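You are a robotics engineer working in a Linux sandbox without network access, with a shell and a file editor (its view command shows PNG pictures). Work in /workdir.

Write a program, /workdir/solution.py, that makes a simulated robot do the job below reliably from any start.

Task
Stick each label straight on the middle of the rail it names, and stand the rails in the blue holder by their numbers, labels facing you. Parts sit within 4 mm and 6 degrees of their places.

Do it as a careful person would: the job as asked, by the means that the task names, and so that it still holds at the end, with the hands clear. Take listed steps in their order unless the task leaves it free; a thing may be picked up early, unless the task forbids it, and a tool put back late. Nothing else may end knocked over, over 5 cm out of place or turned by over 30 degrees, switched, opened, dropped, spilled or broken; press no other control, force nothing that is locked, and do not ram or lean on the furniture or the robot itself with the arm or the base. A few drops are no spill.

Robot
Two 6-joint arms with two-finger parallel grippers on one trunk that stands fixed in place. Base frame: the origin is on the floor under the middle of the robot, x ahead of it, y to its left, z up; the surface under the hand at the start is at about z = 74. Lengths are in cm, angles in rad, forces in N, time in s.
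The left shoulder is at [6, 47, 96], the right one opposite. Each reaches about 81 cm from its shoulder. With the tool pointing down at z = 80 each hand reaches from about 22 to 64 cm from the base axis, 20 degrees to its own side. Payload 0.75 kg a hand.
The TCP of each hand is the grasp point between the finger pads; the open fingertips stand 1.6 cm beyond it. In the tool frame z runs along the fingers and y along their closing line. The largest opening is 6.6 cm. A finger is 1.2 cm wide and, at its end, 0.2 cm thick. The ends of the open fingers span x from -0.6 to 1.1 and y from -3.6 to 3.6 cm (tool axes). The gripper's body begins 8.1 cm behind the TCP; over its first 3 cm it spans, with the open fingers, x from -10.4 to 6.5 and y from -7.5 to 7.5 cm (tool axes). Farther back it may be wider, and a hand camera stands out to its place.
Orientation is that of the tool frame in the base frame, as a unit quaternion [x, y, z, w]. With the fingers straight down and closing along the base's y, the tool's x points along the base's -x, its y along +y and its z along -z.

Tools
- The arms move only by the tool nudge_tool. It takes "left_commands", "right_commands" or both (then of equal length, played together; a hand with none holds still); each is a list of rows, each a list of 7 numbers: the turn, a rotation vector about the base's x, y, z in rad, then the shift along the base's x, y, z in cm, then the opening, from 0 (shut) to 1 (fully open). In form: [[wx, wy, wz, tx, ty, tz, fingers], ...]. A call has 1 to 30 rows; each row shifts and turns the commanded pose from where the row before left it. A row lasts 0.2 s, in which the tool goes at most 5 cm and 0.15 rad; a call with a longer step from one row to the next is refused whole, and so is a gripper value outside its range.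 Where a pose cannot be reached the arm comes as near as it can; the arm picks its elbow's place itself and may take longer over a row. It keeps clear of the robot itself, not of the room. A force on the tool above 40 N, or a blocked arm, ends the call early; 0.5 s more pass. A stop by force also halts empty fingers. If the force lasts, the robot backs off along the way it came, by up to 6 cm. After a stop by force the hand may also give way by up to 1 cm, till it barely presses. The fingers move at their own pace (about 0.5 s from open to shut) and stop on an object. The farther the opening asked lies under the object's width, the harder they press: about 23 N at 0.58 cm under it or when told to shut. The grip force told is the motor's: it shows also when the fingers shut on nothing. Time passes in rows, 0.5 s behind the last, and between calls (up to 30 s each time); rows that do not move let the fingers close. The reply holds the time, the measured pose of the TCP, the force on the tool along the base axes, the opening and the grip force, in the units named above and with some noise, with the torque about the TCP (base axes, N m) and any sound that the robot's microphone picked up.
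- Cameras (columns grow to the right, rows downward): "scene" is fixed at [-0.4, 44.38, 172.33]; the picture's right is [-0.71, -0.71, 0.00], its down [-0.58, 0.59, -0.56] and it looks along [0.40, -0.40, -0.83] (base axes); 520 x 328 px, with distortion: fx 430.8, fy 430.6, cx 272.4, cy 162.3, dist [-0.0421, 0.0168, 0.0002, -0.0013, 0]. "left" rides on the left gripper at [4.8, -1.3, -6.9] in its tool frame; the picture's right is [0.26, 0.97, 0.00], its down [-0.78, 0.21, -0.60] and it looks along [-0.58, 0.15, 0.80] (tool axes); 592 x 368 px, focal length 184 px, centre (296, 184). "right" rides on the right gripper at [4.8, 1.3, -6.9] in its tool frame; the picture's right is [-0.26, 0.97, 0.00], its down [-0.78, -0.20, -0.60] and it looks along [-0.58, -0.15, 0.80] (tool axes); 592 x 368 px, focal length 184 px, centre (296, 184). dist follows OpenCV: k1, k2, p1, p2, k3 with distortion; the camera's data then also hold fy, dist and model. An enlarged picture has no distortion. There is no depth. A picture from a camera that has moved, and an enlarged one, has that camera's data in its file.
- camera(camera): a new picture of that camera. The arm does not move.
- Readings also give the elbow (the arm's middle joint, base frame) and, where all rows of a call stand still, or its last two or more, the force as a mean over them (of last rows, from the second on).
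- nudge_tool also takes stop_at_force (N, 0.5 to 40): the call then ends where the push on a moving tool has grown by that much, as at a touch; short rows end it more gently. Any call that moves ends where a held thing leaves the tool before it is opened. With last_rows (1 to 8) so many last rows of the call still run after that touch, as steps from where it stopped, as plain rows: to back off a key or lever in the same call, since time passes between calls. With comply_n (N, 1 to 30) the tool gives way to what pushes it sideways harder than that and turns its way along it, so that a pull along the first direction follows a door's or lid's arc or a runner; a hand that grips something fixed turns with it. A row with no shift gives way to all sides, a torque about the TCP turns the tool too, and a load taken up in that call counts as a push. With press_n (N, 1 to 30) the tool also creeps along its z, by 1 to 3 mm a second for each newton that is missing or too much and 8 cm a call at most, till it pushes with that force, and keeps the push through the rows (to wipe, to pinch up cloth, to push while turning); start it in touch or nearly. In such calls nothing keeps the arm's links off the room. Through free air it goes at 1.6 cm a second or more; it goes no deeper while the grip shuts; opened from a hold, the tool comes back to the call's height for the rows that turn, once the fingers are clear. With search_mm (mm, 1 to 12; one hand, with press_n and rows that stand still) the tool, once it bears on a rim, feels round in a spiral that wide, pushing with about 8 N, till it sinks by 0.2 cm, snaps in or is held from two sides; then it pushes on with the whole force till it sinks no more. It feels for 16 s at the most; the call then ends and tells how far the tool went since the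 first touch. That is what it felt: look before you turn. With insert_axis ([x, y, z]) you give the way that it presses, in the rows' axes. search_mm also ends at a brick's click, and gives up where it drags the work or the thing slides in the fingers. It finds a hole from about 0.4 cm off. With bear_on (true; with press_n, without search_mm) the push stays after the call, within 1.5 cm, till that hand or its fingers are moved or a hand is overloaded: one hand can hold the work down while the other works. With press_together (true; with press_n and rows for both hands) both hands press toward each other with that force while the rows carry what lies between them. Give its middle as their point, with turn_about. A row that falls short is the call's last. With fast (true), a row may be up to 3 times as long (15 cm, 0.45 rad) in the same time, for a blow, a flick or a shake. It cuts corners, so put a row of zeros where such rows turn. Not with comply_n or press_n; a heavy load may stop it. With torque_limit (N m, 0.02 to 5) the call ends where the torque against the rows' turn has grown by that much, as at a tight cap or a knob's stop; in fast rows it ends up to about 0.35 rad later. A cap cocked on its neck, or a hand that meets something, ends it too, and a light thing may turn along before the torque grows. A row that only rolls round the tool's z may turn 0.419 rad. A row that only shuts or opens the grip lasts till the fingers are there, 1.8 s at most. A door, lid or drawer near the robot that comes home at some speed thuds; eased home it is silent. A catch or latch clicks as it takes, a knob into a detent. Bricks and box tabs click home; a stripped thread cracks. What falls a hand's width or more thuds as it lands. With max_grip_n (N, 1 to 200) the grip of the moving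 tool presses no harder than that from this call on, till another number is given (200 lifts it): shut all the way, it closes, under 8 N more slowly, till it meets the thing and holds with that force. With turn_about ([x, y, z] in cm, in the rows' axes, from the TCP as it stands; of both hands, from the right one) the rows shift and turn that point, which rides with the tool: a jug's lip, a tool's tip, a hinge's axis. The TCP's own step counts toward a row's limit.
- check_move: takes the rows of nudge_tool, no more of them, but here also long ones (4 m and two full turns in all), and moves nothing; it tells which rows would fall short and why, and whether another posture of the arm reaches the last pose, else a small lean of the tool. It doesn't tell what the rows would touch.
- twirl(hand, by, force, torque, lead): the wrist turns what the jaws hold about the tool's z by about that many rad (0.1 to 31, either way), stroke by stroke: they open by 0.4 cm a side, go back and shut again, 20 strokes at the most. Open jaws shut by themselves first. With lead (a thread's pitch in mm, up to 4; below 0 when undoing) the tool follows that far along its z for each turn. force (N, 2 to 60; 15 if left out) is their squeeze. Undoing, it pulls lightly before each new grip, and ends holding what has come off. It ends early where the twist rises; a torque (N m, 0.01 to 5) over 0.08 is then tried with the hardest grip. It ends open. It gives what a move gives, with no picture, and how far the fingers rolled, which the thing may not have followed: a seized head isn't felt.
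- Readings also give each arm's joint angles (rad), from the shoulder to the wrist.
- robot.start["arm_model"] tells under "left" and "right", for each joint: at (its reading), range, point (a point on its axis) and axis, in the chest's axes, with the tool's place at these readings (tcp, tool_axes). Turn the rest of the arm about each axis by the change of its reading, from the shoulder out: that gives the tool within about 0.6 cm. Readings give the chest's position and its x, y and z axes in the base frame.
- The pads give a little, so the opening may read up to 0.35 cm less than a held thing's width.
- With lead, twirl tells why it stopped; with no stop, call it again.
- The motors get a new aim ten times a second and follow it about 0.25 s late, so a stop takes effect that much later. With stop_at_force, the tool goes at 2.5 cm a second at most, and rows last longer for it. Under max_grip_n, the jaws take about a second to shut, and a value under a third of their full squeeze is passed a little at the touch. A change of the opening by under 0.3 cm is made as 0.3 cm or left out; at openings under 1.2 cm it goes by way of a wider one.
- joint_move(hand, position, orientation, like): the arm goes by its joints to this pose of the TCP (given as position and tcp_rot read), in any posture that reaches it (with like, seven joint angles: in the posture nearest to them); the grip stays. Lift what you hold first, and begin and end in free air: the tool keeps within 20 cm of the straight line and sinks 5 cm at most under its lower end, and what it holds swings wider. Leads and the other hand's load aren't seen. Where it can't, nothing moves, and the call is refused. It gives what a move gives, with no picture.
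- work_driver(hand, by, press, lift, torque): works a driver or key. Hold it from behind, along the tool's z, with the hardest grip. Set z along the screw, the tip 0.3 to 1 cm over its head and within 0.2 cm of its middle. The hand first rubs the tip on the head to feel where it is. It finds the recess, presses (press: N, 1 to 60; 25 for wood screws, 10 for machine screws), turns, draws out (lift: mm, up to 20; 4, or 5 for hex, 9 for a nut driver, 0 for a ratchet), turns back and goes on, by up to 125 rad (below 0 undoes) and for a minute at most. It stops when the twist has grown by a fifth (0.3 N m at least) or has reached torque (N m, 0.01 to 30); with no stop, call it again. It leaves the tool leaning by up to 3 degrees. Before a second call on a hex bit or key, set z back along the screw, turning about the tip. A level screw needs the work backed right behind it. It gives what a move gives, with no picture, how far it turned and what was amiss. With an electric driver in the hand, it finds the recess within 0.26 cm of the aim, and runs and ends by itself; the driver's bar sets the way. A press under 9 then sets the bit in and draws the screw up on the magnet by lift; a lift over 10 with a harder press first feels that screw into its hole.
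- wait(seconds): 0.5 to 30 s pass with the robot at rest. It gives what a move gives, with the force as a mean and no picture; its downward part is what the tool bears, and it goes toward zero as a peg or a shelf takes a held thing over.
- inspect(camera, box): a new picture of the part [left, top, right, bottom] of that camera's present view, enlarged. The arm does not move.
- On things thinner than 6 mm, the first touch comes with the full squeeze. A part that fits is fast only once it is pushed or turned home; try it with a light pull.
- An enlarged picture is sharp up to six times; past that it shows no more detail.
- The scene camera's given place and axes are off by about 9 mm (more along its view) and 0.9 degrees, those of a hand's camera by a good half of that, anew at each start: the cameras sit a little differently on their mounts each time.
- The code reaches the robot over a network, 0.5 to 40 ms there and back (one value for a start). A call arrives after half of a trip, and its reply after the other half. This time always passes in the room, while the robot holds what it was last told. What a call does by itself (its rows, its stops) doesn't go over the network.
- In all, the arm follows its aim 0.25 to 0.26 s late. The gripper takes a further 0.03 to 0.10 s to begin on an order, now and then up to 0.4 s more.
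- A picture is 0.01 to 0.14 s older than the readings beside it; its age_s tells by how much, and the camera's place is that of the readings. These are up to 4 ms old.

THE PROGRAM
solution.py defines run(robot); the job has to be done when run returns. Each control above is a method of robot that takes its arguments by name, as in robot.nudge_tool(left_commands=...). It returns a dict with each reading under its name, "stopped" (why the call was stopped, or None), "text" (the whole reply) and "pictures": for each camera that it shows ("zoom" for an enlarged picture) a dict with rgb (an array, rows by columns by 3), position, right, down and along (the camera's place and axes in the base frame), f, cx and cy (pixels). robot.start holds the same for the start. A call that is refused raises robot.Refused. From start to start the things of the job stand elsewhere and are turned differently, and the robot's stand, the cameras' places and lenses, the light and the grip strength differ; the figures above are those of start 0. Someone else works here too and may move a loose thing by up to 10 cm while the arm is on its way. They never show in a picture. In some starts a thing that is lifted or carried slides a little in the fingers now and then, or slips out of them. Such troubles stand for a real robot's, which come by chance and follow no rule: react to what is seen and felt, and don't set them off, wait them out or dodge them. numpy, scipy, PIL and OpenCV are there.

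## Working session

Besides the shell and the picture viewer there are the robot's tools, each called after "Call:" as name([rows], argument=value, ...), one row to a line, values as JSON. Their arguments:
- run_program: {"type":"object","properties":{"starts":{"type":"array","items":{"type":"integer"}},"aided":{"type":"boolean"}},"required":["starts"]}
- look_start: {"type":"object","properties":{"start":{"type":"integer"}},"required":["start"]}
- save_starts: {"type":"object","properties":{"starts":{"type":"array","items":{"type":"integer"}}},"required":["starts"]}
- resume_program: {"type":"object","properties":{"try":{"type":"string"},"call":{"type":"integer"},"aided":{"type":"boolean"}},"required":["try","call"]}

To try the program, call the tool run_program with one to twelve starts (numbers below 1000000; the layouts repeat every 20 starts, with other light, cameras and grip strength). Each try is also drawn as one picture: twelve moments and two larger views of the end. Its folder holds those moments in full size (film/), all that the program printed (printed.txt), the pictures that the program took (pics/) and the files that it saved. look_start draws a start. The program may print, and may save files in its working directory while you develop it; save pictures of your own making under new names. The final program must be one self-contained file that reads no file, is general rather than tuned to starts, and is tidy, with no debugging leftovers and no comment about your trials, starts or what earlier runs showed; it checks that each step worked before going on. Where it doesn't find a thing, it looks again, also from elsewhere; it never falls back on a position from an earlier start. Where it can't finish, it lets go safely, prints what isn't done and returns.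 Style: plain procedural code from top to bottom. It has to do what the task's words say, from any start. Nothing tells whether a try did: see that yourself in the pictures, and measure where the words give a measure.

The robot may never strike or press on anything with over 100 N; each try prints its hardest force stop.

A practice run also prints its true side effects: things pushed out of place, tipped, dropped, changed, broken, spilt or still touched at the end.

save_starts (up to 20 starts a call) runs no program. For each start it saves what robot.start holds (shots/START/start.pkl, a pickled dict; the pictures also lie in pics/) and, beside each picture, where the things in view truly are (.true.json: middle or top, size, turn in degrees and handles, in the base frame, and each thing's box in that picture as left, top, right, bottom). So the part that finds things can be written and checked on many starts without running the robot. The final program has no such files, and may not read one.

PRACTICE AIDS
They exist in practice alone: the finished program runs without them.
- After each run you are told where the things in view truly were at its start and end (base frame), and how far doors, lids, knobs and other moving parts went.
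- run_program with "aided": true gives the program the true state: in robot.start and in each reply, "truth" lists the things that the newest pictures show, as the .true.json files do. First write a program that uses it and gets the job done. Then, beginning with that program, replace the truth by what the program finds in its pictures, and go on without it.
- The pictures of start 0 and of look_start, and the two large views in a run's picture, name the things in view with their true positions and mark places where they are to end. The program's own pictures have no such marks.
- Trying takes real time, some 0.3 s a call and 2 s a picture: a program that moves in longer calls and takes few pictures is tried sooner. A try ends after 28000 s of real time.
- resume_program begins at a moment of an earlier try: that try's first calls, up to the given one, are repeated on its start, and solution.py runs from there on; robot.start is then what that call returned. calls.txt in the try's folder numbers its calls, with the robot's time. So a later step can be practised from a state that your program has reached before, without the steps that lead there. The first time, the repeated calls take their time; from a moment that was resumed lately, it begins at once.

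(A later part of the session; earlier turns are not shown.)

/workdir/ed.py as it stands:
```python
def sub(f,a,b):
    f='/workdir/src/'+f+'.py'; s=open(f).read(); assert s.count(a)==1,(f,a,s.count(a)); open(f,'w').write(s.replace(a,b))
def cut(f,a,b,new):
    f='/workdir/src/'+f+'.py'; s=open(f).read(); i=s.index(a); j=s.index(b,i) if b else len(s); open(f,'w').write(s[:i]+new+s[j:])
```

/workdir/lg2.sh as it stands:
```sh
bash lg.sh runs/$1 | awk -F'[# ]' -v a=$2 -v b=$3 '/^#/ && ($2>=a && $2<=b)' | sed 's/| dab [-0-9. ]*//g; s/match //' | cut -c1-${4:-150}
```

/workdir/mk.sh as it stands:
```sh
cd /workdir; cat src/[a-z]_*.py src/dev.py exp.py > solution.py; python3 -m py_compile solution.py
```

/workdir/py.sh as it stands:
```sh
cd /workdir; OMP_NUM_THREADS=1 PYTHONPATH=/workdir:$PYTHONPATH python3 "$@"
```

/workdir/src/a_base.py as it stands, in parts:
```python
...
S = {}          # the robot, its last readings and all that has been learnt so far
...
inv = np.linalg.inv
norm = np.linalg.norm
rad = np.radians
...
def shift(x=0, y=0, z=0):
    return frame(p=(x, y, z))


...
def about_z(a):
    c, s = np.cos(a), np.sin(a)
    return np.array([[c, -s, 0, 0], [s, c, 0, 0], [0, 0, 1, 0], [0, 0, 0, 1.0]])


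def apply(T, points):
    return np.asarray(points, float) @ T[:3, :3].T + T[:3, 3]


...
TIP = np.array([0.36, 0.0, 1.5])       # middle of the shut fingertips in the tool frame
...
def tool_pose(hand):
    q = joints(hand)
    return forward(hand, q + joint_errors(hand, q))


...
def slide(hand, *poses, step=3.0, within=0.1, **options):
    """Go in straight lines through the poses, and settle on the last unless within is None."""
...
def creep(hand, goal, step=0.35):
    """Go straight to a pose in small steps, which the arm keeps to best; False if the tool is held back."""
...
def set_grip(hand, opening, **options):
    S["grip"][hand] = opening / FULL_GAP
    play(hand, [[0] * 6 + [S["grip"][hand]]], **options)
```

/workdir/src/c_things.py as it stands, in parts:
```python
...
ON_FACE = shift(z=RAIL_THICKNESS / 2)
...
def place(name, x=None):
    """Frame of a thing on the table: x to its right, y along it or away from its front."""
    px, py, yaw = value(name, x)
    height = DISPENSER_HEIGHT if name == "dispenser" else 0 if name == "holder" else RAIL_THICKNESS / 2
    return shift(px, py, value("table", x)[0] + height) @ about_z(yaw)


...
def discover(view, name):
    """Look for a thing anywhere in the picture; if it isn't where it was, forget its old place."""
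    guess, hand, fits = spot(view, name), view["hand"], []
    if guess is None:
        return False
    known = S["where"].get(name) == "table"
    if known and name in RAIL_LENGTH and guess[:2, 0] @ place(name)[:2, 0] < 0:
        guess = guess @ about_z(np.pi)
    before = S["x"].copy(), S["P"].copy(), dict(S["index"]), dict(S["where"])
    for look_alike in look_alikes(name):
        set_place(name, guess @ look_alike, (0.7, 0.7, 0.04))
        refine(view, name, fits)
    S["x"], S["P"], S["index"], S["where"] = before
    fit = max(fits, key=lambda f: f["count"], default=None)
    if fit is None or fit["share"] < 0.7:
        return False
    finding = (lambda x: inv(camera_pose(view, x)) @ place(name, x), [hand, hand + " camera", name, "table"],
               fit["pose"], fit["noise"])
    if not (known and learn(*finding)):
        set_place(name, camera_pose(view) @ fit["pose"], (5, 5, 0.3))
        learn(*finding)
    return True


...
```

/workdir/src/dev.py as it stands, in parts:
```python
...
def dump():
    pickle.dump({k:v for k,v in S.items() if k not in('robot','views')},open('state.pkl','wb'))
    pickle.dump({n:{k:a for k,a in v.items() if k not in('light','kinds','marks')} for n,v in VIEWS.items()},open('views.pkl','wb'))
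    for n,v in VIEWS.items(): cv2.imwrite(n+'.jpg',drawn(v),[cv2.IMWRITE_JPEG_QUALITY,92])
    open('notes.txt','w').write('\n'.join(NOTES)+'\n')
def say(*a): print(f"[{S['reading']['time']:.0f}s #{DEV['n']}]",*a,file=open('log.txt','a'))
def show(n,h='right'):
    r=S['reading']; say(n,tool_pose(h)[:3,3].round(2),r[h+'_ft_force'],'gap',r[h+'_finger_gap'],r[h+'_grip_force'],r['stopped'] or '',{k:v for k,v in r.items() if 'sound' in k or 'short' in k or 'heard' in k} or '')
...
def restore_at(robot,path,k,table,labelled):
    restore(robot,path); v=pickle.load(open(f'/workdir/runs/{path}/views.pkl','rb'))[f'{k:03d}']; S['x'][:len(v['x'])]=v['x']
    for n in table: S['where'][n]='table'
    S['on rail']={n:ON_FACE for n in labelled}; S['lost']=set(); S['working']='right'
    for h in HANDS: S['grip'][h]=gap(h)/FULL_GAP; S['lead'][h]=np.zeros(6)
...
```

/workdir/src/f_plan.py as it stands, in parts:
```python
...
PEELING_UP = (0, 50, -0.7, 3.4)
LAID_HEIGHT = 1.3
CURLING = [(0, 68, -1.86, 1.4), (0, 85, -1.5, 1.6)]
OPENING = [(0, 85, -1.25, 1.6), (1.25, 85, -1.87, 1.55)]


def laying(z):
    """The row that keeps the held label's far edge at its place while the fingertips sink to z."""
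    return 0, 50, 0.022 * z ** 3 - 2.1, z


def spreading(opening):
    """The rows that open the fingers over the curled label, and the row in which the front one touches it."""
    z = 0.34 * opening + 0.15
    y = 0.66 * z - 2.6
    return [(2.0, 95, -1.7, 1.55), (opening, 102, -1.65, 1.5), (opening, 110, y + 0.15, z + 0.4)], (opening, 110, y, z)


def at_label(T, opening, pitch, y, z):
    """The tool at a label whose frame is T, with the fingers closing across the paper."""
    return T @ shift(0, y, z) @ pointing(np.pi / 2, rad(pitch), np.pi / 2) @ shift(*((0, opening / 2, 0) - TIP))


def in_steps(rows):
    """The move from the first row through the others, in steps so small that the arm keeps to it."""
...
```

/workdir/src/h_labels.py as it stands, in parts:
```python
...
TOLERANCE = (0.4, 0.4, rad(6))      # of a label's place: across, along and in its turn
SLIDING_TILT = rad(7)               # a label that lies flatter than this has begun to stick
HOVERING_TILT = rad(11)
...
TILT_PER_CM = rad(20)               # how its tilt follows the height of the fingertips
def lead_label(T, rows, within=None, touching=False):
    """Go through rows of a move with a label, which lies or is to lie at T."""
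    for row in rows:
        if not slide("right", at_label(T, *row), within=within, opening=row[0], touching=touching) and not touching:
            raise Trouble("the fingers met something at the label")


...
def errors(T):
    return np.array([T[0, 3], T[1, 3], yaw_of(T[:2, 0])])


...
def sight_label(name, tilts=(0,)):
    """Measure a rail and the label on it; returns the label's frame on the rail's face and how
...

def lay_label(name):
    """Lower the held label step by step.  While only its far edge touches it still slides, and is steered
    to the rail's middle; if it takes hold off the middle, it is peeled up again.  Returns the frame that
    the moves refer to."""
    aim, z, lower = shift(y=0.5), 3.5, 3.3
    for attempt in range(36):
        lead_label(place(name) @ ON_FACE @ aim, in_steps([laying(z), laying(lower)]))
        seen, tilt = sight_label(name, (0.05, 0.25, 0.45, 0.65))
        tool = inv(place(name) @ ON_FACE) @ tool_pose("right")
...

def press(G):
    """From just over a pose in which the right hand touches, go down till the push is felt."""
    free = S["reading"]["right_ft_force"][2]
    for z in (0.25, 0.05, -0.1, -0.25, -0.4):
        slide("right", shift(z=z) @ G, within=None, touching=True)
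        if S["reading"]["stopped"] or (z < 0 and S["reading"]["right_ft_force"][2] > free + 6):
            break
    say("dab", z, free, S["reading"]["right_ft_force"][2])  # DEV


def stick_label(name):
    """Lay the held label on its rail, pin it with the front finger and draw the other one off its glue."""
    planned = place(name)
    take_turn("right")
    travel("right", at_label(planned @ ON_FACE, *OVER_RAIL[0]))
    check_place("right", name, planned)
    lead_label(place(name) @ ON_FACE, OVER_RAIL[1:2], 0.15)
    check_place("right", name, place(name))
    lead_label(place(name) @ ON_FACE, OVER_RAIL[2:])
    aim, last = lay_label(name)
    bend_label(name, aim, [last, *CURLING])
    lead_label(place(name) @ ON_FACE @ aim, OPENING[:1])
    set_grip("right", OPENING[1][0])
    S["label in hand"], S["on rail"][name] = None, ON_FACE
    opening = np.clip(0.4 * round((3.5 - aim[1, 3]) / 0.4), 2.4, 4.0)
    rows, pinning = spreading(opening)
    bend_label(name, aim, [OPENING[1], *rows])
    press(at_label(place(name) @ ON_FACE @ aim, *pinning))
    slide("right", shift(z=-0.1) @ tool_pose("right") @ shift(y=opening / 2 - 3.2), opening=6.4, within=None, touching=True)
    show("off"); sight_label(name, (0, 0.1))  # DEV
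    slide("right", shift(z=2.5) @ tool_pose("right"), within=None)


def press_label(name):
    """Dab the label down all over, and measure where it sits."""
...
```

```bash
cd /workdir && python3 sm4.py 052 053; grep -n "pick white" runs/053_start98/log.txt; cat lg.sh callat.sh crop.py
```

```text
052_start78 2
   #24 SETBACK the grey label stayed on the dispenser
   #27 SETBACK the grey label stayed on the dispenser
   #30 SETBACK the grey label stayed on the dispenser
 #36 oak65 24/0.4 37/-0.0 d-0.0/0.2 n5 a0.2 |-2 2 4 8 8 18 18 F7 16 19 18 => 0.0 0.18 -0.01
 #80 whi65 22/0.4 38/0.2 d0.4/0.1 n4 a0.1 |1 1 -1 -1 -1 -2 -0 F7 -1 -3 -2 => 0.16 -0.02 -0.0
   #121 SETBACK the walnut label stayed on the dispenser
   #124 SETBACK the walnut label stayed on the dispenser
   #127 SETBACK the walnut label stayed on the dispenser
   #135 SETBACK the grey label stayed on the dispenser
 #135 gre70 25/0.5 37/0.1 d0.2/0.2 n6 a0.2 |-10 -7 -8 -2 -4 -2 -3 F10 -0 -2 -2 => -0.16 -0.02 0.02
   #173 SETBACK the walnut label stayed on the dispenser
   #176 SETBACK the walnut label stayed on the dispenser
   #179 SETBACK the walnut label stayed on the dispenser
   #182 SETBACK the walnut label stayed on the dispenser
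   #185 SETBACK the walnut label stayed on the dispenser
   #188 SETBACK the walnut label stayed on the dispenser
 #185 wal70 0/-0.0 0/-2.8 d-5.9/-3.1
052_start79 7
   #29 SETBACK the grey label stayed on the dispenser
   #32 SETBACK the grey label stayed on the dispenser
   #35 SETBACK the grey label stayed on the dispenser
   #43 SETBACK the oak label stayed on the dispenser
   #46 SETBACK the oak label stayed on the dispenser
   #49 SETBACK the oak label stayed on the dispenser
   #65 SETBACK the white label stayed on the dispenser
 #65 whi65 20/0.7 34/0.6 d0.8/-0.3 n4 a0.2 |15 9 8 3 1 2 9 F8 42 40 43 => -0.17 0.43 -0.0
   #106 SETBACK the walnut label stayed on the dispenser
   #109 SETBACK the walnut label stayed on the dispenser
   #112 SETBACK the walnut label stayed on the dispenser
   #115 SETBACK the grey label stayed on the dispenser
   #118 SETBACK the grey label stayed on the dispenser
   #121 SETBACK the grey label stayed on the dispenser
   #124 SETBACK the oak label stayed on the dispenser
   #127 SETBACK the oak label stayed on the dispenser
   #130 SETBACK the oak label stayed on the dispenser
   #133 SETBACK the walnut label stayed on the dispenser
   #136 SETBACK the walnut label stayed on the dispenser
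   #139 SETBACK the walnut label stayed on the dispenser
   #142 SETBACK the grey label stayed on the dispenser
   #146 SETBACK the grey label stayed on the dispenser
   #150 SETBACK the grey label stayed on the dispenser
   #153 SETBACK the oak label stayed on the dispenser
   #156 SETBACK the oak label stayed on the dispenser
   #159 SETBACK the oak label stayed on the dispenser
   #162 SETBACK the walnut label stayed on the dispenser
   #165 SETBACK the walnut label stayed on the dispenser
   #168 SETBACK the walnut label stayed on the dispenser
 #165 wal65 0/0.1 0/-2.7 d-5.4/-4.1
052_start81 2
 #26 gre70 23/0.6 37/0.3 d0.5/-0.1 n6 a0.1 |-13 -13 -14 -16 -17 -19 -20 F7 -19 -18 -18 => 0.04 -0.18 -0.0
   #63 SETBACK the right arm is held back
 #63 oak80 30/0.9 31/0.2 d0.4/-0.1 n3 a-0.0 |11 -12 -17 -22 -23 -25 -24 F7 -18 -24 -23 => -0.16 -0.23 -0.01
   #100 SETBACK the right arm was stopped on its way
   #103 SETBACK the white rail is not in the fingers
 #109 whi75 25/0.7 37/0.2 d0.5/-0.0 n4 a0.0 |-2 -14 -10 -15 -17 -15 -10 F10 -11 -15 -17 => 0.05 -0.17 -0.01
   #146 SETBACK the walnut label stayed on the dispenser
   #149 SETBACK the walnut label stayed on the dispenser
   #152 SETBACK the walnut label stayed on the dispenser
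   #155 SETBACK the walnut label stayed on the dispenser
   #156 SETBACK the fingers met something at the label
   #159 SETBACK the fingers met something at the label
   #160 SETBACK the fingers met something at the label
   #161 SETBACK the fingers met something at the label
   #162 SETBACK the fingers met something at the label
 #161 wal70
052_start91 7
   #29 SETBACK the grey label stayed on the dispenser
   #32 SETBACK the grey label stayed on the dispenser
   #35 SETBACK the grey label stayed on the dispenser
   #43 SETBACK the oak label stayed on the dispenser
   #46 SETBACK the oak label stayed on the dispenser
   #49 SETBACK the oak label stayed on the dispenser
   #49 SETBACK no way to handle the white rail where it lies
   #49 SETBACK no way to handle the white rail where it lies
   #49 SETBACK no way to handle the white rail where it lies
   #52 SETBACK the walnut label stayed on the dispenser
   #55 SETBACK the walnut label stayed on the dispenser
   #58 SETBACK the walnut label stayed on the dispenser
   #66 SETBACK the grey label stayed on the dispenser
   #69 SETBACK the grey label stayed on the dispenser
   #72 SETBACK the grey label stayed on the dispenser
   #75 SETBACK the oak label stayed on the dispenser
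   #78 SETBACK the oak label stayed on the dispenser
   #81 SETBACK the oak label stayed on the dispenser
   #81 SETBACK no way to handle the white rail where it lies
   #81 SETBACK no way to handle the white rail where it lies
   #81 SETBACK no way to handle the white rail where it lies
   #84 SETBACK the walnut label stayed on the dispenser
   #87 SETBACK the walnut label stayed on the dispenser
   #90 SETBACK the walnut label stayed on the dispenser
   #93 SETBACK the grey label stayed on the dispenser
   #96 SETBACK the grey label stayed on the dispenser
   #99 SETBACK the grey label stayed on the dispenser
   #102 SETBACK the oak label stayed on the dispenser
   #105 SETBACK the oak label stayed on the dispenser
 #105 oak65 19/0.6 32/0.6 d0.7/0.1 n4 a0.3 |-2 -5 -9 -9 -14 -13 -12 F4 56 53 52 => 0.21 0.52 0.01
   #138 SETBACK no way to handle the white rail where it lies
   #138 SETBACK no way to handle the white rail where it lies
   #138 SETBACK no way to handle the white rail where it lies
   #141 SETBACK the walnut label stayed on the dispenser
   #144 SETBACK the walnut label stayed on the dispenser
   #147 SETBACK the walnut label stayed on the dispenser
 #144 wal65 0/0.1 0/-2.9 d-5.4/-3.9
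053_start111 0
 #26 gre65 0/0.4 t0 d0.5/0.0 n6 a0.1 |5 -5 -8 -9 -10 -10 F7 -10 -10 -10 => 0.13 -0.1 0.01
 #65 oak65 0/0.1 t0 d0.3/-0.1 n6 a0.1 |-1 -10 -12 -15 -13 -13 F12 -12 -13 -13 => 0.2 -0.13 0.0
   #99 SETBACK no way to handle the white rail where it lies
   #99 SETBACK no way to handle the white rail where it lies
   #99 SETBACK no way to handle the white rail where it lies
 #104 wal65 0/0.3 t0 d0.4/-0.0 n6 a0.1 |-8 -7 -12 -16 -13 -11 F7 -11 -13 -14 => 0.03 -0.14 0.0
 #139 whi80 26/0.8 t0 d0.8/0.1 n6 a0.2 |-5 -13 -18 -20 -20 -22 F8 -12 -20 -20 => -0.15 -0.2 -0.01
053_start98 3
 #21 gre70 0/0.0 t0 d0.2/-0.0 n7 a0.4 |16 29 19 29 34 32 F8 33 30 29 => 0.0 0.29 -0.03
 #84 oak65 16/0.1 t14 26/0.1 d-0.1/0.4 n8 a0.0 |4 -5 -6 -8 -8 -9 F8 -8 -11 -8 => -0.09 -0.08 -0.01
   #117 SETBACK the white is not where it was
 #127 whi65 24/0.3 t0 d0.8/0.1 n7 a0.5 |-12 -13 -9 -15 125 111 F7 102 99 103 => -0.05 1.03 -0.0
   #157 SETBACK no way to handle the walnut rail where it lies
   #157 SETBACK no way to handle the walnut rail where it lies
   #157 SETBACK no way to handle the walnut rail where it lies
   #157 SETBACK no way to handle the walnut rail where it lies
   #157 SETBACK no way to handle the walnut rail where it lies
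   #157 SETBACK no way to handle the walnut rail where it lies
   #157 SETBACK no way to handle the walnut rail where it lies
   #157 SETBACK no way to handle the walnut rail where it lies
053_start99 0
 #26 gre65 0/0.3 t0 d0.6/-0.3 n6 a0.0 |10 8 5 6 3 2 F6 3 1 3 => -0.01 0.03 0.0
 #60 oak65 0/0.3 t0 d0.7/-0.4 n7 a-0.0 |7 7 2 1 -0 2 F8 4 2 2 => -0.05 0.02 -0.0
 #100 whi65 17/0.6 t16 29/0.6 d0.7/-0.4 n6 a0.2 |12 7 3 13 11 12 F8 15 11 12 => -0.02 0.12 0.01
 #135 wal65 21/0.7 t1 d1.0/-0.3 n6 a0.3 |9 -2 -5 -9 -8 -6 F5 0 -8 -8 => 0.06 -0.08 0.0
216:[712s #127] pick white 65
d=${1:-$(ls -d runs/* | tail -1)}; python3 - $d <<'P'
import sys,re
out=[]
for l in open(sys.argv[1]+'/log.txt'):
    l=re.sub(r"\('rail true-est'.*'label',",'',l.rstrip()); t,r=l.split(']',1); r=re.sub(r' +',' ',r)
    if out and out[-1][0]==t.split('#')[1]: out[-1][1]+=' |'+r
    else: out.append([t.split('#')[1],r])
for n,r in out: print('#'+n,r[:230])
P
cat $d/printed.txt | head -20
# run, view number -> call number
awk -v n=$2 '$4=="camera"||$4=="inspect"{print $1,$2,$4}' runs/$1/calls.txt | awk -v t=$(grep -m1 "#$2\]" runs/$1/log.txt | sed 's/^\[//; s/s .*//') '$2>t-2 && $2<t+2'
import cv2,numpy as np,sys
cols=int(sys.argv[1]); ims=[]
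for a in sys.argv[2:]:
    r,ks=a.split(':')
    for k in ks.split(','):
        im=cv2.resize(cv2.imread(f'runs/{r}/{int(k):03d}.jpg')[70:270,170:430],None,fx=1.5,fy=1.5); cv2.putText(im,r[-2:]+'#'+k,(3,14),0,.5,(0,255,255)); ims.append(im)
ims+=[ims[0]*0]*(-len(ims)%cols)
cv2.imwrite('v/m1.png',np.vstack([np.hstack(ims[k:k+cols]) for k in range(0,len(ims),cols)]))
```

```bash
cd /workdir && bash lg2.sh 053_start98 130 150 190; python3 crop.py 4 053_start98:139,140,141,142,143,144,145,146
```

```text
#130  white [0.09 0.11] [-1. 0.] 0.94
#131  depth 0.83 [0.1 0.13] | white [1.27 1.14] [-13.4 0. ] 0.16
#132  check white [-0.06 -0.14 0.01] True
#133  check white [-0.03 -0.07 -0. ] True
#134  white [-0.1 -0.33] [-0.6 38.5] 0.79 | tip [-0.02 -0.92 3.24] [-0.1, 0.39, 2.9])
#135  white [0.05 0.12] [-0.4 24.2] 0.86 | tip [ 0.22 -0.99 2.59] [0.04, 0.63, 2.6])
#136  white [0.02 0.06] [ 0.3 14.6] 0.93 | tip [ 0.19 -1.23 2.05] [0.02, 0.32, 2.4])
#137  white [-0.06 -0.04] [0.1 9. ] 0.94 | tip [ 0.08 -1.47 1.79] [-0.08, 0.29, 2.2])
#138  white [-0.04 -0.12] [0.3 4.9] 0.94 | tip [ 0.14 -1.64 1.53] [-0.05, 0.19, 2.1])
#139  white [-0.02 -0.12] [0.1 3.3] 0.95 | tip [ 0.14 -1.72 1.19] [-0.03, 0.1, 2.0]) | aim [0.12 0.5 0.02]
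#140  white [-0.05 -0.13] [0.4 0.5] 0.96 | tip [ 0.15 -1.39 1.39] [0.01, 0.32, 2.1])
#141  white [-0.18 -0.09] [-0.3 0.1] 0.94 | tip [ 0.03 -1.02 1.63] [-0.12, 0.8, 2.3])
#142  white [-0.18 -0.15] [-0.5 0.5] 0.95 | tip [-0.01 -0.87 1.79] [-0.13, 1.21, 2.4])
#143  white [-0.15 1.25] [ 1.7 10.4] 0.94 | tip [ 0.13 -1.27 1.6 ] [-0.11, 1.53, 2.3])
#144  white [0.01 1.11] [-0.3 12.4] 0.94 | tip [ 0.26 -1.24 1.83] [-0.02, 1.55, 2.4]) | off [ 35.45 -20.04 79.06] [-3.6, -2.6, 2.2] gap 6.44 0.1
#145  white [-0.04 1.02] [-0. 0.] 0.94 | tip [ 0.19 -4.08 2.55] [-0.05, 0.92, 0.9])
#146  white [-0.04 0.99] [-0.4 0. ] 0.95 | tip [ 0.12 -4.23 5. ] [-0.05, 0.92, 0.9]) 
#147  white [-0.04 1.03] [-0. 0.] 0.95 | tip [-0.44 -3.31 4.05] [-0.07, 1.02, 0.9]) | LABEL white [-0.05 1.03 -0. ] | TRUE label on rail [-0.07 1.02 0.9 ] 1.0 0 [75.8, 75.9] rail [35.4, -20.
#148  check white [-0.13 0.15 -0. ] True
#149  check white [-0.03 0. -0. ] True | shut [ 33.69 -28.63 76.51] [-2.4, -1.2, 2.6] gap 5.42 32.9
#150  slip [-0. -0.02 -0.05 -0.02 0.01 -0. ] | end [ 7.51 -3.29 12.31] [2.9, 6.7, -4.9]
```

View /workdir/v/m1.png

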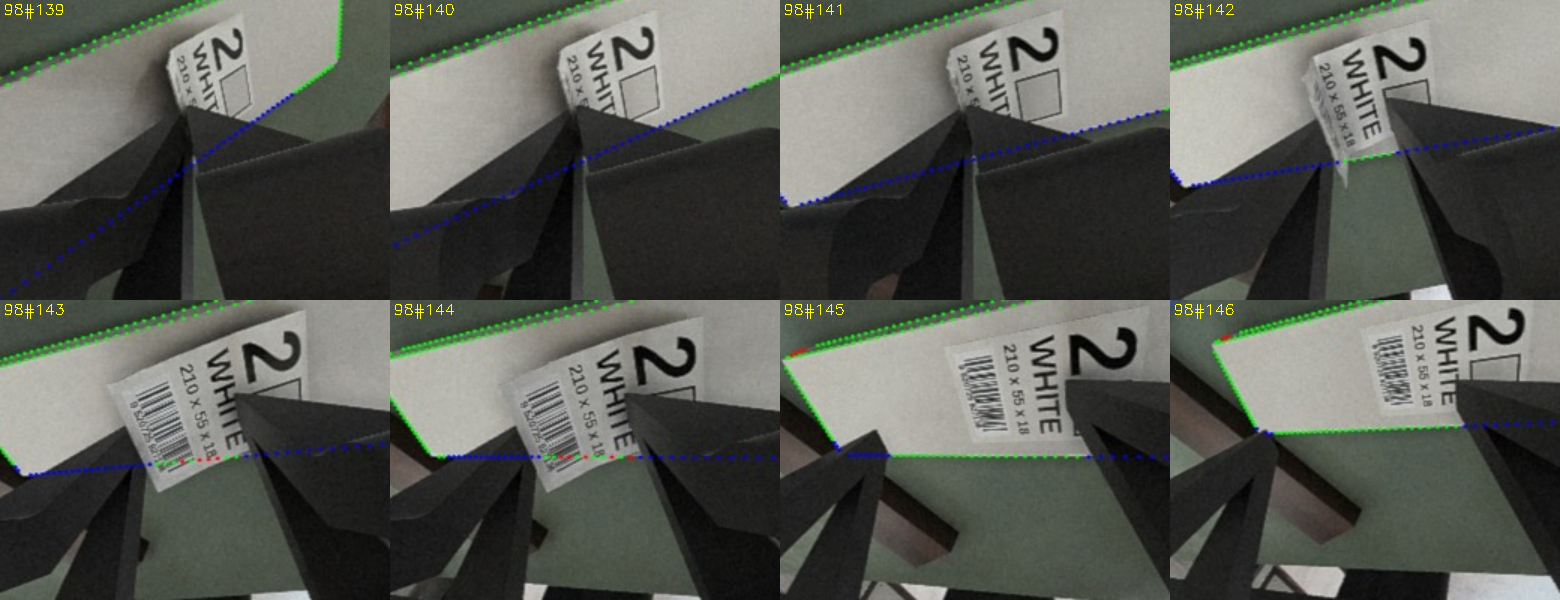

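```bash
cd /workdir && cat > /tmp/e.py <<'E'
from ed import *
sub('f_plan','''CURLING = [(0, 68, -1.86, 1.4), (0, 85, -1.5, 1.6)]
OPENING = [(0, 85, -1.25, 1.6), (1.25, 85, -1.87, 1.55)]
''','''CURLING = [(0, 68, -1.86, 1.4), (0, 85, -1.5, 1.6), (0, 85, -1.25, 1.6), (1.25, 85, -1.87, 1.55)]
''')
cut('h_labels','def lay_label','def press(','''def aim_by(name, seen, row):
    """The frame in which a row brings the held label from where it is seen to the rail's middle."""
    x, y, yaw = errors(inv(place(name) @ ON_FACE @ seen) @ tool_pose("right") @ inv(at_label(np.eye(4), *row)))
    return shift(x, y) @ about_z(yaw)


def lay_label(name):
    """Lower the held label step by step.  While only its far edge touches it still slides, and is steered
    to the rail's middle; if it takes hold off the middle, it is peeled up again.  Returns the frame that
    the moves refer to, and the last row."""
    aim, z, lower = shift(y=0.5), 3.5, 3.3
    for attempt in range(36):
        lead_label(place(name) @ ON_FACE @ aim, in_steps([laying(z), laying(lower)]))
        seen, tilt = sight_label(name, (0.05, 0.25, 0.45, 0.65))
        z, laid = apply(inv(place(name) @ ON_FACE) @ tool_pose("right"), TIP)[2], lower == LAID_HEIGHT
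        if seen is None:
            lower = z - 0.3
        else:
            worst = norm(errors(seen) / TOLERANCE)
            if not laid:
                aim = aim_by(name, seen, laying(z))
            if tilt > SLIDING_TILT and not laid:
                ready = tilt < HOVERING_TILT + rad(2) and worst < 0.3 + attempt / 80
                lower = z - min((tilt - (rad(3) if ready else HOVERING_TILT)) / TILT_PER_CM, 0.5)
            elif worst < 0.55 + attempt / 100:
                lower = LAID_HEIGHT
            else:
                say("peel")  # DEV
                lead_label(place(name) @ ON_FACE @ seen @ aim, in_steps([laying(z), PEELING_UP]))
                z, lower, laid = 3.2, 3.0, False
        if laid:
            break
        lower = max(lower, LAID_HEIGHT)
    say("aim", errors(aim).round(2))  # DEV
    return aim, laying(z)


def bend_label(name, aim, rows):
    """Go through rows with a label that has taken hold; the fingers part and meet at rest."""
    for a, b in zip(rows, rows[1:]):
        if (a[0] == 0) != (b[0] == 0):
            set_grip("right", b[0])
        else:
            lead_label(place(name) @ ON_FACE @ aim, in_steps([a, b]))


def curl_label(name, aim, rows, allowed):
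    """Curl the laid label's end up and open the fingers over it.  If it springs loose it is steered back;
    if it sticks farther off than the allowed share of the tolerance, it is peeled up and None is returned."""
    sprung = False
    for k in range(1, len(rows)):
        bend_label(name, aim, rows[k - 1:k + 1])
        for _ in range(6):
            seen, tilt = sight_label(name, (0, 0.15))
            worst = 0 if seen is None else max(abs(errors(seen) / TOLERANCE))
            if worst < 0.4 or tilt < SLIDING_TILT:
                break
            say("steer")  # DEV
            aim, sprung = aim_by(name, seen, rows[k]), True
            creep("right", at_label(place(name) @ ON_FACE @ aim, *rows[k]))
        if DEV.get("undo") and k == DEV["undo"][0]: DEV["undo"].pop(0); worst = 9  # DEV
        if worst > allowed + 0.15 * (rows[k][0] > 0) and not sprung:
            say("peel back")  # DEV
            bend_label(name, aim, rows[k::-1] + [PEELING_UP])
            return None
    return aim


''')
cut('h_labels','    aim, last = lay_label(name)\n','    press(at_label(place','''    for allowed in (0.7, 0.75, 0.85, np.inf):
        aim, last = lay_label(name)
        opening = np.clip(0.4 * round((3.5 - aim[1, 3]) / 0.4), 2.4, 4.0)
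        rows, pinning = spreading(opening)
        aim = curl_label(name, aim, [last, *CURLING, *rows], allowed)
        if aim is not None:
            break
    S["label in hand"], S["on rail"][name] = None, ON_FACE
''')
E
bash py.sh /tmp/e.py; grep -n OPENING src/*.py; bash callat.sh 053_start98 131;  bash callat.sh 053_start98 132; sed -n '/^ *60[0-9] /p' runs/053_start98/calls.txt | cut -c1-100 | head -3
```

```text
675 743.2 camera
681 760.2 camera
600 645.6 s nudge_tool
601 646.8 s nudge_tool
602 646.8 s camera
```

```bash
cd /workdir && cat > exp.py <<'E'
def run(robot):
    restore_at(robot,'053_start98',131,['white','walnut'],['grey','oak'])
    S['label in hand']='white'; S['grip']['right']=0
    DEV['undo']=[7,2]
    try:
        stick_label('white'); press_label('white')
    finally: dump()
E
bash mk.sh
```

```text
(no output)
```

Call:
resume_program(try="053_start98", call=675, aided=true)

```text
start 98: the program ran to its end; ended at 970 s after 277 calls; force stops 0; side effects: none; picture: runs/054_start98/film.png
truly, at the start (base frame, cm): walnut rail middle [36.2, -4.8, 74.9], turned 113.0 degrees; walnut rail label middle [43.7, -56.1, 81.6], turned -97.0 degrees; white rail middle [47.0, 19.1, 74.9], turned -73.0 degrees; white rail label middle [45.2, -44.2, 81.6], turned -97.0 degrees; oak rail middle [37.7, 7.7, 74.9], turned -89.0 degrees; oak rail label middle [43.0, -62.0, 81.6], turned -97.0 degrees; grey rail middle [31.3, -24.4, 74.9], turned 103.0 degrees; grey rail label middle [44.5, -50.1, 81.6], turned -97.0 degrees; labelling leaflet middle [71.3, -15.7, 87.3], turned -99.0 degrees; part label dispenser middle [48.2, -53.6, 77.7], turned -97.0 degrees
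truly, at the end (base frame, cm): walnut rail middle [36.2, -4.7, 74.9], turned 113.0 degrees; walnut rail label middle [43.7, -56.1, 81.6], turned -97.0 degrees; white rail middle [37.0, -18.3, 74.9], turned 162.0 degrees; white rail label middle [37.1, -18.1, 75.8], turned 163.0 degrees; oak rail middle [46.9, -19.5, 83.8], turned -90.0 degrees; oak rail label middle [46.0, -19.4, 83.7], turned -90.0 degrees; grey rail middle [47.0, -26.6, 82.3], turned -90.0 degrees; labelling leaflet middle [71.3, -15.7, 87.3], turned -99.0 degrees; part label dispenser middle [48.1, -53.6, 77.7], turned -97.0 degrees
```

```bash
cd /workdir && bash lg2.sh 054_start98 0 100 150
```

```text
#1  check white [-0.06 -0.15 0. ] True
#2  check white [-0.01 -0.05 -0. ] True
#3  white [-0.04 -0.2 ] [-0.5 36.9] 0.82 | tip [ 0.06 -0.87 3.17] [-0.03, 0.51, 2.9])
#4  white [-0.02 0.2 ] [ 0.1 24.3] 0.87 | tip [ 0.13 -0.92 2.58] [0.01, 0.73, 2.6])
#5  white [-0.07 0.03] [-0.3 12.9] 0.93 | tip [ 0.05 -1.35 1.99] [-0.1, 0.39, 2.3])
#6  white [-0.03 -0.05] [0.1 2.1] 0.95 | tip [ 0.13 -1.56 1.4 ] [0.04, 0.22, 2.1])
#7  white [-0.03 -0.13] [-0.5 0. ] 0.95 | tip [ 0.1 -1.65 1.23] [-0.03, 0.1, 2.0]) | aim [0.11 0.53 0.02]
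#8  white [-0.29 -0.13] [-0.4 0. ] 0.95 | tip [-0.2 -1.38 1.52] [-0.32, 0.43, 2.2]) | peel back
#9  white [-0.96 -0.52] [11.5 50.6] 0.53 | tip [ 0.13 -0.16 3.65] [0.06, 0.95, 3.2])
#10  white [-0.16 -0.22] [-1.1 40.4] 0.75 | tip [-0.07 -0.75 3.33] [-0.15, 0.58, 3.0])
#11  white [-0.03 0.05] [ 0.3 28.8] 0.88 | tip [ 0.1 -0.96 2.83] [0.04, 0.63, 2.8])
#12  white [ 0.01 -0.06] [-0.2 18.9] 0.9 | tip [ 0.1 -1.35 2.36] [0.12, 0.34, 2.5])
#13  white [ 0.08 -0.13] [ 0.4 12.8] 0.94 | tip [ 0.29 -1.49 1.99] [0.24, 0.27, 2.3])
#14  white [ 0.16 -0.03] [ 0.1 11.1] 0.95 | tip [ 0.32 -1.46 1.95] [0.24, 0.27, 2.3])
#15  white [0.03 0.06] [-0.2 10.7] 0.94 | tip [ 0.16 -1.33 1.95] [0.09, 0.44, 2.3])
#16  white [-0.01 0.18] [-0.2 0.6] 0.94 | tip [ 0.15 -1.39 1.34] [-0.01, 0.41, 2.0])
#17  white [-0. 0.19] [-0.3 0.6] 0.95 | tip [ 0.15 -1.37 1.23] [-0.0, 0.41, 2.0]) | aim [0.14 0.5 0.02]
#18  white [-0.02 0.16] [-0.1 0.1] 0.96 | tip [ 0.13 -1.23 1.3 ] [-0.08, 0.7, 2.1])
#19  white [-0.02 0.17] [-0.3 0.5] 0.94 | tip [ 0.13 -0.81 1.66] [-0.06, 1.02, 2.3])
#20  white [-0. 0.18] [-0.6 1.2] 0.95 | tip [ 0.15 -0.89 1.47] [-0.09, 1.11, 2.2])
#21  white [-0. 0.2] [-0.2 0. ] 0.95 | tip [ 0.16 -0.89 1.42] [0.01, 1.14, 2.2])
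#22  white [-0. 0.27] [-0.3 0. ] 0.94 | tip [ 0.11 -1. 1.75] [0.03, 1.04, 2.3])
#23  white [-0.01 0.2 ] [0.2 0. ] 0.95 | tip [ 0.2 -1.28 1.75] [0.03, 1.04, 2.3])
#24  white [-0. 0.21] [0.3 0. ] 0.94 | tip [ 0.17 -1.15 1.93] [0.03, 1.04, 2.4]) | peel back
#25  white [-0.53 0.1 ] [-7.8 2. ] 0.43 | tip [-0.3 -0.84 3.69] [-0.35, 0.53, 3.2])
#26  white [-0.19 -0.1 ] [-1.2 41.8] 0.73 | tip [-0.18 -0.71 3.53] [-0.3, 0.75, 3.1])
#27  white [ 0.09 -0.04] [-0.5 34.9] 0.84 | tip [ 0.21 -0.88 3.15] [0.04, 0.63, 2.9])
#28  white [ 0.01 -0.13] [-0.3 24.3] 0.87 | tip [ 0.08 -1.27 2.65] [-0.01, 0.41, 2.6])
#29  white [-0.09 0.15] [ 0.5 11.9] 0.94 | tip [ 0.06 -1.32 2.09] [-0.13, 0.48, 2.3])
#30  white [-0.05 0.01] [-0.2 11.4] 0.94 | tip [ 0.09 -1.49 2.04] [-0.08, 0.29, 2.3])
#31  white [0.02 0.01] [-0.2 4.9] 0.94 | tip [ 0.16 -1.59 1.66] [-0.08, 0.29, 2.1])
#32  white [0.03 0.03] [-0.1 4.8] 0.95 | tip [ 0.14 -1.66 1.27] [0.02, 0.32, 1.9]) | aim [0.11 0.4 0.02]
#33  white [ 0. -0.] [-0.1 0. ] 0.95 | tip [ 0.13 -1.41 1.53] [0.04, 0.63, 2.1])
#34  white [0.03 0.01] [-0.5 0. ] 0.94 | tip [ 0.22 -0.97 1.7 ] [-0.03, 0.92, 2.3]) | peel back
#35  white [-0.85 -0.79] [13.3 42.8] 0.52 | tip [ 0.32 -0.75 3.7 ] [0.26, 0.59, 3.1])
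#36  white [-0.03 -0.13] [-1.4 39.2] 0.77 | tip [-0.01 -0.79 3.42] [-0.18, 0.68, 3.0])
#37  white [-0.08 -0.08] [ 0. 28.] 0.89 | tip [ 0.02 -1.16 2.93] [-0.06, 0.61, 2.7])
#38  white [0.05 0.09] [-0.1 17. ] 0.92 | tip [ 0.12 -1.26 2.34] [0.07, 0.53, 2.5])
#39  white [-0.05 0.03] [0.3 9.1] 0.94 | tip [ 0.04 -1.5 1.99] [-0.1, 0.39, 2.3])
#40  white [ 0.08 -0.03] [-0.3 4.9] 0.94 | tip [ 0.17 -1.68 1.69] [0.02, 0.32, 2.1])
#41  white [ 0.08 -0.01] [-0.2 4.8] 0.94 | tip [ 0.16 -1.7 1.47] [0.14, 0.24, 2.0]) | aim [0.08 0.35 0.02]
#42  white [ 0.11 -0.06] [-0.1 0. ] 0.96 | tip [ 0.24 -1.41 1.4 ] [0.09, 0.44, 2.1])
#43  white [-0.05 -0.18] [-0.6 0.5] 0.94 | tip [ 0.08 -1.11 1.76] [0.01, 0.73, 2.3])
#44  white [ 0.01 -0.18] [-0.5 0. ] 0.94 | tip [ 0.11 -1.28 1.61] [0.01, 0.73, 2.2])
#45  white [ 0. -0.18] [-0.3 0. ] 0.95 | tip [ 0.15 -1.25 1.52] [0.04, 0.63, 2.1])
#46  white [ 0.02 -0.19] [-0.9 0.9] 0.95 | tip [ 0.18 -1.55 1.63] [0.04, 0.63, 2.2])
#47  white [-0. -0.19] [-0. 0.4] 0.95 | tip [ 0.2 -1.4 1.75] [-0.0, 0.73, 2.3])
#48  white [ 0.01 -0.15] [0.1 0. ] 0.94 | tip [ 0.14 -1.32 1.86] [-0.04, 0.82, 2.3]) | off [ 37.01 -18.12 79.42] [-1.7, -1.9, 1.6] gap 6.4 0.1
#49  white [-0.02 -0.19] [0.5 1.1] 0.93 | tip [ 0.21 -3.75 2.93] [0.1, -0.28, 0.9])
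#50  white [ 0.01 -0.19] [0.1 0. ] 0.94 | tip [ 0.02 -3.84 5.62] [0.1, -0.28, 0.9]) 
#51  white [ 0.01 -0.19] [0. 0.] 0.94 | tip [ 0. -3.38 4.03] [-0.03, -0.22, 0.9]) | LABEL white [ 0.01 -0.19 0. ] | TRUE label on rail [-0.03 -0.22 0.
```

```bash
cd /workdir && cat > /tmp/e.py <<'E'
from ed import *
cut('f_plan','def spreading','def at_label','''def spreading(opening):
    """The rows that open the fingers over the curled label; in the last, the front one touches it."""
    z = 0.34 * opening + 0.15
    y = 0.66 * z - 2.6
    return [(2.0, 95, -1.7, 1.55), (opening, 102, -1.65, 1.5), (opening, 110, y + 0.15, z + 0.4), (opening, 110, y, z)]


''')
sub('h_labels','''    """Curl the laid label's end up and open the fingers over it.  If it springs loose it is steered back;
    if it sticks farther off than the allowed share of the tolerance, it is peeled up and None is returned."""
    sprung = False
    for k in range(1, len(rows)):
        bend_label(name, aim, rows[k - 1:k + 1])
        for _ in range(6):
            seen, tilt = sight_label(name, (0, 0.15))
            worst = 0 if seen is None else max(abs(errors(seen) / TOLERANCE))
            if worst < 0.4 or tilt < SLIDING_TILT:
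''','''    """Curl the laid label's end up, open the fingers over it and pin it.  If it springs loose it is steered
    back; if it sticks farther off than the allowed share of the tolerance, it is peeled up, and not pinned."""
    sprung = False
    for k in range(1, len(rows)):
        last = k == len(rows) - 1
        if last:
            press(at_label(place(name) @ ON_FACE @ aim, *rows[k]))
        else:
            bend_label(name, aim, rows[k - 1:k + 1])
        for _ in range(6):
            seen, tilt = sight_label(name, (0, 0.15))
            worst = 0 if seen is None else max(abs(errors(seen) / TOLERANCE))
            if worst < 0.4 or tilt < SLIDING_TILT or last:
''')
sub('h_labels','def curl_label','def pin_label')
sub('h_labels','''            return None
    return aim

''','''            return False
    return True

''')
cut('h_labels','        rows, pinning = spreading','    slide("right", shift(z=-0.1)','''        if pin_label(name, aim, [last, *CURLING, *spreading(opening)], allowed):
            break
    S["label in hand"], S["on rail"][name] = None, ON_FACE
''')
sub('h_labels','''    show("off"); sight_label(name, (0, 0.1))  # DEV
''','')
E
bash py.sh /tmp/e.py; sed -i "s/\[7,2\]/[8]/" exp.py; bash mk.sh
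```

```text
(no output)
```

Call:
resume_program(try="053_start98", call=675, aided=true)

```text
start 98: the program ran to its end; ended at 854 s after 122 calls; force stops 0; side effects: none; picture: runs/055_start98/film.png
truly, at the start (base frame, cm): walnut rail middle [36.2, -4.8, 74.9], turned 113.0 degrees; walnut rail label middle [43.7, -56.1, 81.6], turned -97.0 degrees; white rail middle [47.0, 19.1, 74.9], turned -73.0 degrees; white rail label middle [45.2, -44.2, 81.6], turned -97.0 degrees; oak rail middle [37.7, 7.7, 74.9], turned -89.0 degrees; oak rail label middle [43.0, -62.0, 81.6], turned -97.0 degrees; grey rail middle [31.3, -24.4, 74.9], turned 103.0 degrees; grey rail label middle [44.5, -50.1, 81.6], turned -97.0 degrees; labelling leaflet middle [71.3, -15.7, 87.3], turned -99.0 degrees; part label dispenser middle [48.2, -53.6, 77.7], turned -97.0 degrees
truly, at the end (base frame, cm): walnut rail middle [36.2, -4.8, 74.9], turned 113.0 degrees; walnut rail label middle [43.7, -56.1, 81.6], turned -97.0 degrees; white rail middle [35.5, -20.2, 74.9], turned 166.0 degrees; white rail label middle [35.4, -20.1, 75.8], turned 168.0 degrees; oak rail middle [46.9, -19.5, 83.8], turned -90.0 degrees; oak rail label middle [46.0, -19.4, 83.7], turned -90.0 degrees; grey rail middle [47.0, -26.6, 82.3], turned -90.0 degrees; grey rail label middle [46.0, -26.6, 82.6], turned -90.0 degrees; labelling leaflet middle [71.3, -15.7, 87.3], turned -99.0 degrees; part label dispenser middle [48.1, -53.6, 77.7], turned -97.0 degrees
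```

```bash
cd /workdir && bash lg2.sh 055_start98 7 40 150
```

```text
#7  white [-0.05 -0.2 ] [-0.7 12.7] 0.94 | tip [ 0.06 -1.61 2.02] [-0.15, 0.17, 2.4])
#8  white [-0.2 -0.15] [ 0. 12.6] 0.94 | tip [-0.06 -1.49 1.95] [-0.17, 0.26, 2.3])
#9  white [0.06 0.08] [0.4 7.4] 0.94 | tip [ 0.24 -1.28 1.65] [0.09, 0.44, 2.2])
#10  white [ 0.03 -0.03] [-0.1 4.2] 0.95 | tip [ 0.16 -1.5 1.47] [0.04, 0.22, 2.1])
#11  white [ 0.03 -0.08] [-0.6 4.4] 0.95 | tip [ 0.15 -1.57 1.43] [0.04, 0.22, 2.1]) | aim [0.1 0.56 0.02]
#12  white [ 0.01 -0.1 ] [-0.4 0. ] 0.95 | tip [ 0.08 -1.35 1.48] [0.07, 0.53, 2.2])
#13  white [-0.06 -0.09] [-1. 0.1] 0.94 | tip [ 0.02 -1.01 1.69] [-0.01, 0.82, 2.4])
#14  white [-0.04 -0.13] [-0.8 0.1] 0.95 | tip [ 0.05 -1.05 1.84] [-0.01, 0.82, 2.4])
#15  white [-0.04 -0.13] [-1. 0.5] 0.95 | tip [ 0.04 -1.05 1.75] [-0.13, 0.9, 2.4])
#16  white [-0.03 -0.14] [-1.3 0.8] 0.95 | tip [ 0.05 -0.93 1.77] [-0.01, 0.82, 2.4])
#17  white [-0. 1.35] [-0.6 17.3] 0.95 | tip [ 0.2 -1.12 1.75] [-0.03, 1.65, 2.3]) | steer
#18  white [0.01 0.14] [1.6 5.9] 0.95 | tip [ 0.2 -2.44 1.45] [0.02, 0.32, 2.2])
#19  white [ 0.12 -0.15] [1.3 7.7] 0.95 | tip [ 0.25 -2.69 1.53] [0.24, 0.27, 2.1]) | steer
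#20  white [ 0.12 -0.07] [-0.2 4.3] 0.95 | tip [ 0.1 -2.51 1.44] [0.21, 0.37, 2.2]) 
#21  white [ 0.07 -0. ] [1.1 2.8] 0.91 | tip [-0.21 -2.61 1.15] [0.25, -0.14, 0.9])
#22  white [ 0.13 -0.01] [0.7 0. ] 0.95 | tip [-0.25 -5.87 4.67] [0.22, -0.04, 0.9]) 
#23  white [ 0.11 -0.01] [1.2 0. ] 0.95 | tip [-0.02 -3.22 3.9 ] [0.12, -0.07, 0.9]) | LABEL white [ 0.17 -0.01 0.02] | TRUE label on rail [ 0.12 -0.0
```

```bash
cd /workdir && sed -i "s/    DEV\['undo'\]=\[8\]/    DEV['undo']=[8]; doubt('white',.3); S['lead']['right'][:]=.002/" exp.py; bash mk.sh
```

```text
(no output)
```

Call:
resume_program(try="053_start98", call=675, aided=true)

```text
start 98: the program ran to its end; ended at 992 s after 302 calls; force stops 0; side effects: none; picture: runs/056_start98/film.png
truly, at the start (base frame, cm): walnut rail middle [36.2, -4.8, 74.9], turned 113.0 degrees; walnut rail label middle [43.7, -56.1, 81.6], turned -97.0 degrees; white rail middle [47.0, 19.1, 74.9], turned -73.0 degrees; white rail label middle [45.2, -44.2, 81.6], turned -97.0 degrees; oak rail middle [37.7, 7.7, 74.9], turned -89.0 degrees; oak rail label middle [43.0, -62.0, 81.6], turned -97.0 degrees; grey rail middle [31.3, -24.4, 74.9], turned 103.0 degrees; grey rail label middle [44.5, -50.1, 81.6], turned -97.0 degrees; labelling leaflet middle [71.3, -15.7, 87.3], turned -99.0 degrees; part label dispenser middle [48.2, -53.6, 77.7], turned -97.0 degrees
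truly, at the end (base frame, cm): walnut rail middle [36.2, -4.5, 74.9], turned 112.0 degrees; walnut rail label middle [43.7, -56.1, 81.6], turned -97.0 degrees; white rail middle [36.9, -18.7, 74.9], turned 164.0 degrees; white rail label middle [36.8, -18.8, 75.8], turned 166.0 degrees; oak rail middle [46.9, -19.5, 83.8], turned -90.0 degrees; oak rail label middle [46.0, -19.4, 83.7], turned -90.0 degrees; grey rail middle [47.0, -26.6, 82.3], turned -90.0 degrees; labelling leaflet middle [71.3, -15.7, 87.3], turned -99.0 degrees; part label dispenser middle [48.1, -53.6, 77.7], turned -97.0 degrees
```

```bash
cd /workdir && bash lg2.sh 056_start98 7 50 130
```

```text
#7  white [-0.07 -0.01] [-0. 10.5] 0.94 | tip [ 0.03 -1.4 1.9 ] [-0.08, 0.29, 2.3])
#8  white [-0.05 -0.07] [-0.4 5.4] 0.94 | tip [ 0.05 -1.59 1.53] [-0.05, 0.19, 2.1])
#9  white [-0.04 -0.03] [-0.1 5. ] 0.95 | tip [ 0.05 -1.61 1.3 ] [-0.03, 0.1, 2.0]) | aim [0.08 0.51 0.02]
#10  white [-0.05 -0.05] [0.2 0.3] 0.95 | tip [ 0.08 -1.31 1.45] [-0.03, 0.51, 2.2])
#11  white [-0.05 -0.08] [0.1 0. ] 0.94 | tip [ 0.14 -1.03 1.78] [-0.11, 0.8, 2.4])
#12  white [0.06 0.32] [-0.3 0. ] 0.94 | tip [ 0.23 -0.68 1.55] [-0.01, 1.24, 2.3]) | peel back
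#13  white [-0.14 0.04] [-8.3 25.3] 0.46 | tip [ 0.28 -0.39 3.81] [0.12, 0.75, 3.3])
#14  white [-0.85 -1.04] [15.4 45. ] 0.54 | tip [ 0.12 -0.75 3.63] [-0.05, 0.61, 3.2])
#15  white [ 0.01 -0.35] [-2.5 42.6] 0.68 | tip [ 0.03 -0.77 3.46] [-0.05, 0.61, 3.1])
#16  white [ 0.03 -0. ] [-1.6 36.1] 0.82 | tip [ 0.03 -0.76 3.21] [-0.07, 0.7, 2.9])
#17  white [ 0.02 -0.02] [-0.4 25.4] 0.88 | tip [ 0.16 -1.07 2.62] [-0.03, 0.51, 2.7])
#18  white [0.12 0.31] [0.8 9.7] 0.94 | tip [ 0.28 -1.13 1.92] [0.14, 0.66, 2.3])
#19  white [0.09 0.09] [0.3 9. ] 0.94 | tip [ 0.28 -1.32 1.77] [0.1, 0.44, 2.3])
#20  white [0.04 0.15] [0.7 3.9] 0.94 | tip [ 0.23 -1.48 1.27] [0.02, 0.32, 2.0])
#21  white [0.06 0.15] [0.2 3.9] 0.95 | tip [ 0.17 -1.48 1.17] [0.02, 0.32, 1.9]) | aim [0.1 0.44 0.02]
#22  white [-0.26 0.02] [-0.1 0. ] 0.95 | tip [-0.12 -1.3 1.43] [-0.28, 0.65, 2.2])
#23  white [-0.21 0.08] [-0.6 0.1] 0.94 | tip [-0.09 -0.92 1.56] [-0.23, 0.87, 2.3])
#24  white [-0.14 0.19] [-0.7 0. ] 0.94 | tip [ 0.02 -0.83 1.53] [-0.19, 1.09, 2.2])
#25  white [-0.14 0.21] [-0.7 0.1] 0.94 | tip [ 0.05 -1.38 1.49] [-0.21, 0.77, 2.2])
#26  white [-0.13 0.23] [-1.1 0.6] 0.94 | tip [ 0.05 -1.4 1.69] [-0.23, 0.87, 2.3])
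#27  white [-0.14 0.2 ] [-0.5 0.3] 0.95 | tip [ 0.06 -1.32 1.76] [-0.15, 0.99, 2.4])
#28  white [-0.13 0.22] [-0.6 0.6] 0.93 | tip [ 0.09 -0.98 1.58] [-0.2, 1.19, 2.3]) 
#29  white [-0.13 0.23] [-0.6 0.6] 0.92 | tip [ 0.03 -1.49 1.32] [-0.15, 0.99, 2.4]) | peel back
#30  white [-0.49 1.2 ] [-7.1 25. ] 0.46 | tip [-0.06 0.86 3.74] [-0.17, 1.82, 3.3])
#31  white [-1.03 -0.98] [15.4 48.9] 0.52 | tip [-0.16 -0.41 3.57] [-0.28, 0.65, 3.2])
#32  white [-0.02 -0.33] [-2.7 40.2] 0.74 | tip [-0.05 -0.78 3.28] [-0.1, 0.39, 3.1])
#33  white [-0.01 -0.4 ] [-2.1 33.8] 0.85 | tip [-0.02 -1.13 3.01] [-0.15, 0.17, 2.9])
#34  white [-0.01 -0.06] [-1.1 22.9] 0.87 | tip [ 0.12 -1.11 2.43] [-0.1, 0.39, 2.6])
#35  white [-0.04 -0.15] [ 1. 19.7] 0.9 | tip [ 0.17 -1.26 2.32] [0.02, 0.32, 2.6])
#36  white [-0.02 0.05] [ 0.1 12.2] 0.92 | tip [ 0.14 -1.28 1.93] [-0.1, 0.39, 2.4])
#37  white [-0.15 -0.1 ] [-0.3 5.8] 0.94 | tip [ 0.03 -1.54 1.57] [-0.15, 0.17, 2.2])
#38  white [-0.06 -0.11] [-0.2 1. ] 0.94 | tip [ 0.06 -1.58 1.29] [-0.12, 0.07, 2.1]) | aim [0.12 0.58 0.03]
#39  white [-0.27 -0.39] [-0.3 0. ] 0.95 | tip [-0.09 -1.67 1.32] [-0.36, 0.22, 2.2]) | peel back
#40  white [-0.93 -0.99] [11.9 46.7] 0.54 | tip [ 0.04 -0.68 3.77] [-0.09, 0.39, 3.3])
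#41  white [-1.02 -1.03] [15.4 44.9] 0.53 | tip [-0.04 -0.68 3.59] [-0.21, 0.46, 3.2])
#42  white [-1.05 -1.5 ] [15.4 51.8] 0.51 | tip [-0.2 -0.71 3.44] [-0.31, 0.44, 3.1])
#43  white [-0.07 -0.31] [-2.1 39.9] 0.74 | tip [-0.01 -0.85 3.26] [-0.12, 0.49, 3.0])
#44  white [-0.12 -0.35] [-1.9 33.6] 0.85 | tip [-0.09 -1.09 2.98] [-0.19, 0.37, 2.9])
#45  white [0.01 0.1 ] [ 0.3 21.2] 0.88 | tip [ 0.21 -1.05 2.37] [0.05, 0.63, 2.6])
#46  white [-0.03 0.09] [-0.3 12.9] 0.93 | tip [ 0.14 -1.19 1.98] [0.0, 0.41, 2.4])
#47  white [-0.01 -0.02] [0.3 4.2] 0.94 | tip [ 0.19 -1.5 1.44] [0.05, 0.22, 2.1])
#48  white [-0.02 -0.02] [0.6 4.6] 0.94 | tip [ 0.17 -1.55 1.24] [-0.05, 0.19, 2.0]) | aim [0.12 0.55 0.03]
#49  white [-0.12 -0.06] [0.4 0. ] 0.95 | tip [ 0.05 -1.28 1.41] [-0.12, 0.49, 2.2])
#50  white [-0.03 -0.08] [-0.4 0. ] 0.94 | tip [ 0.18 -0.97 1.78] [-0.01, 0.92, 2.4])
```

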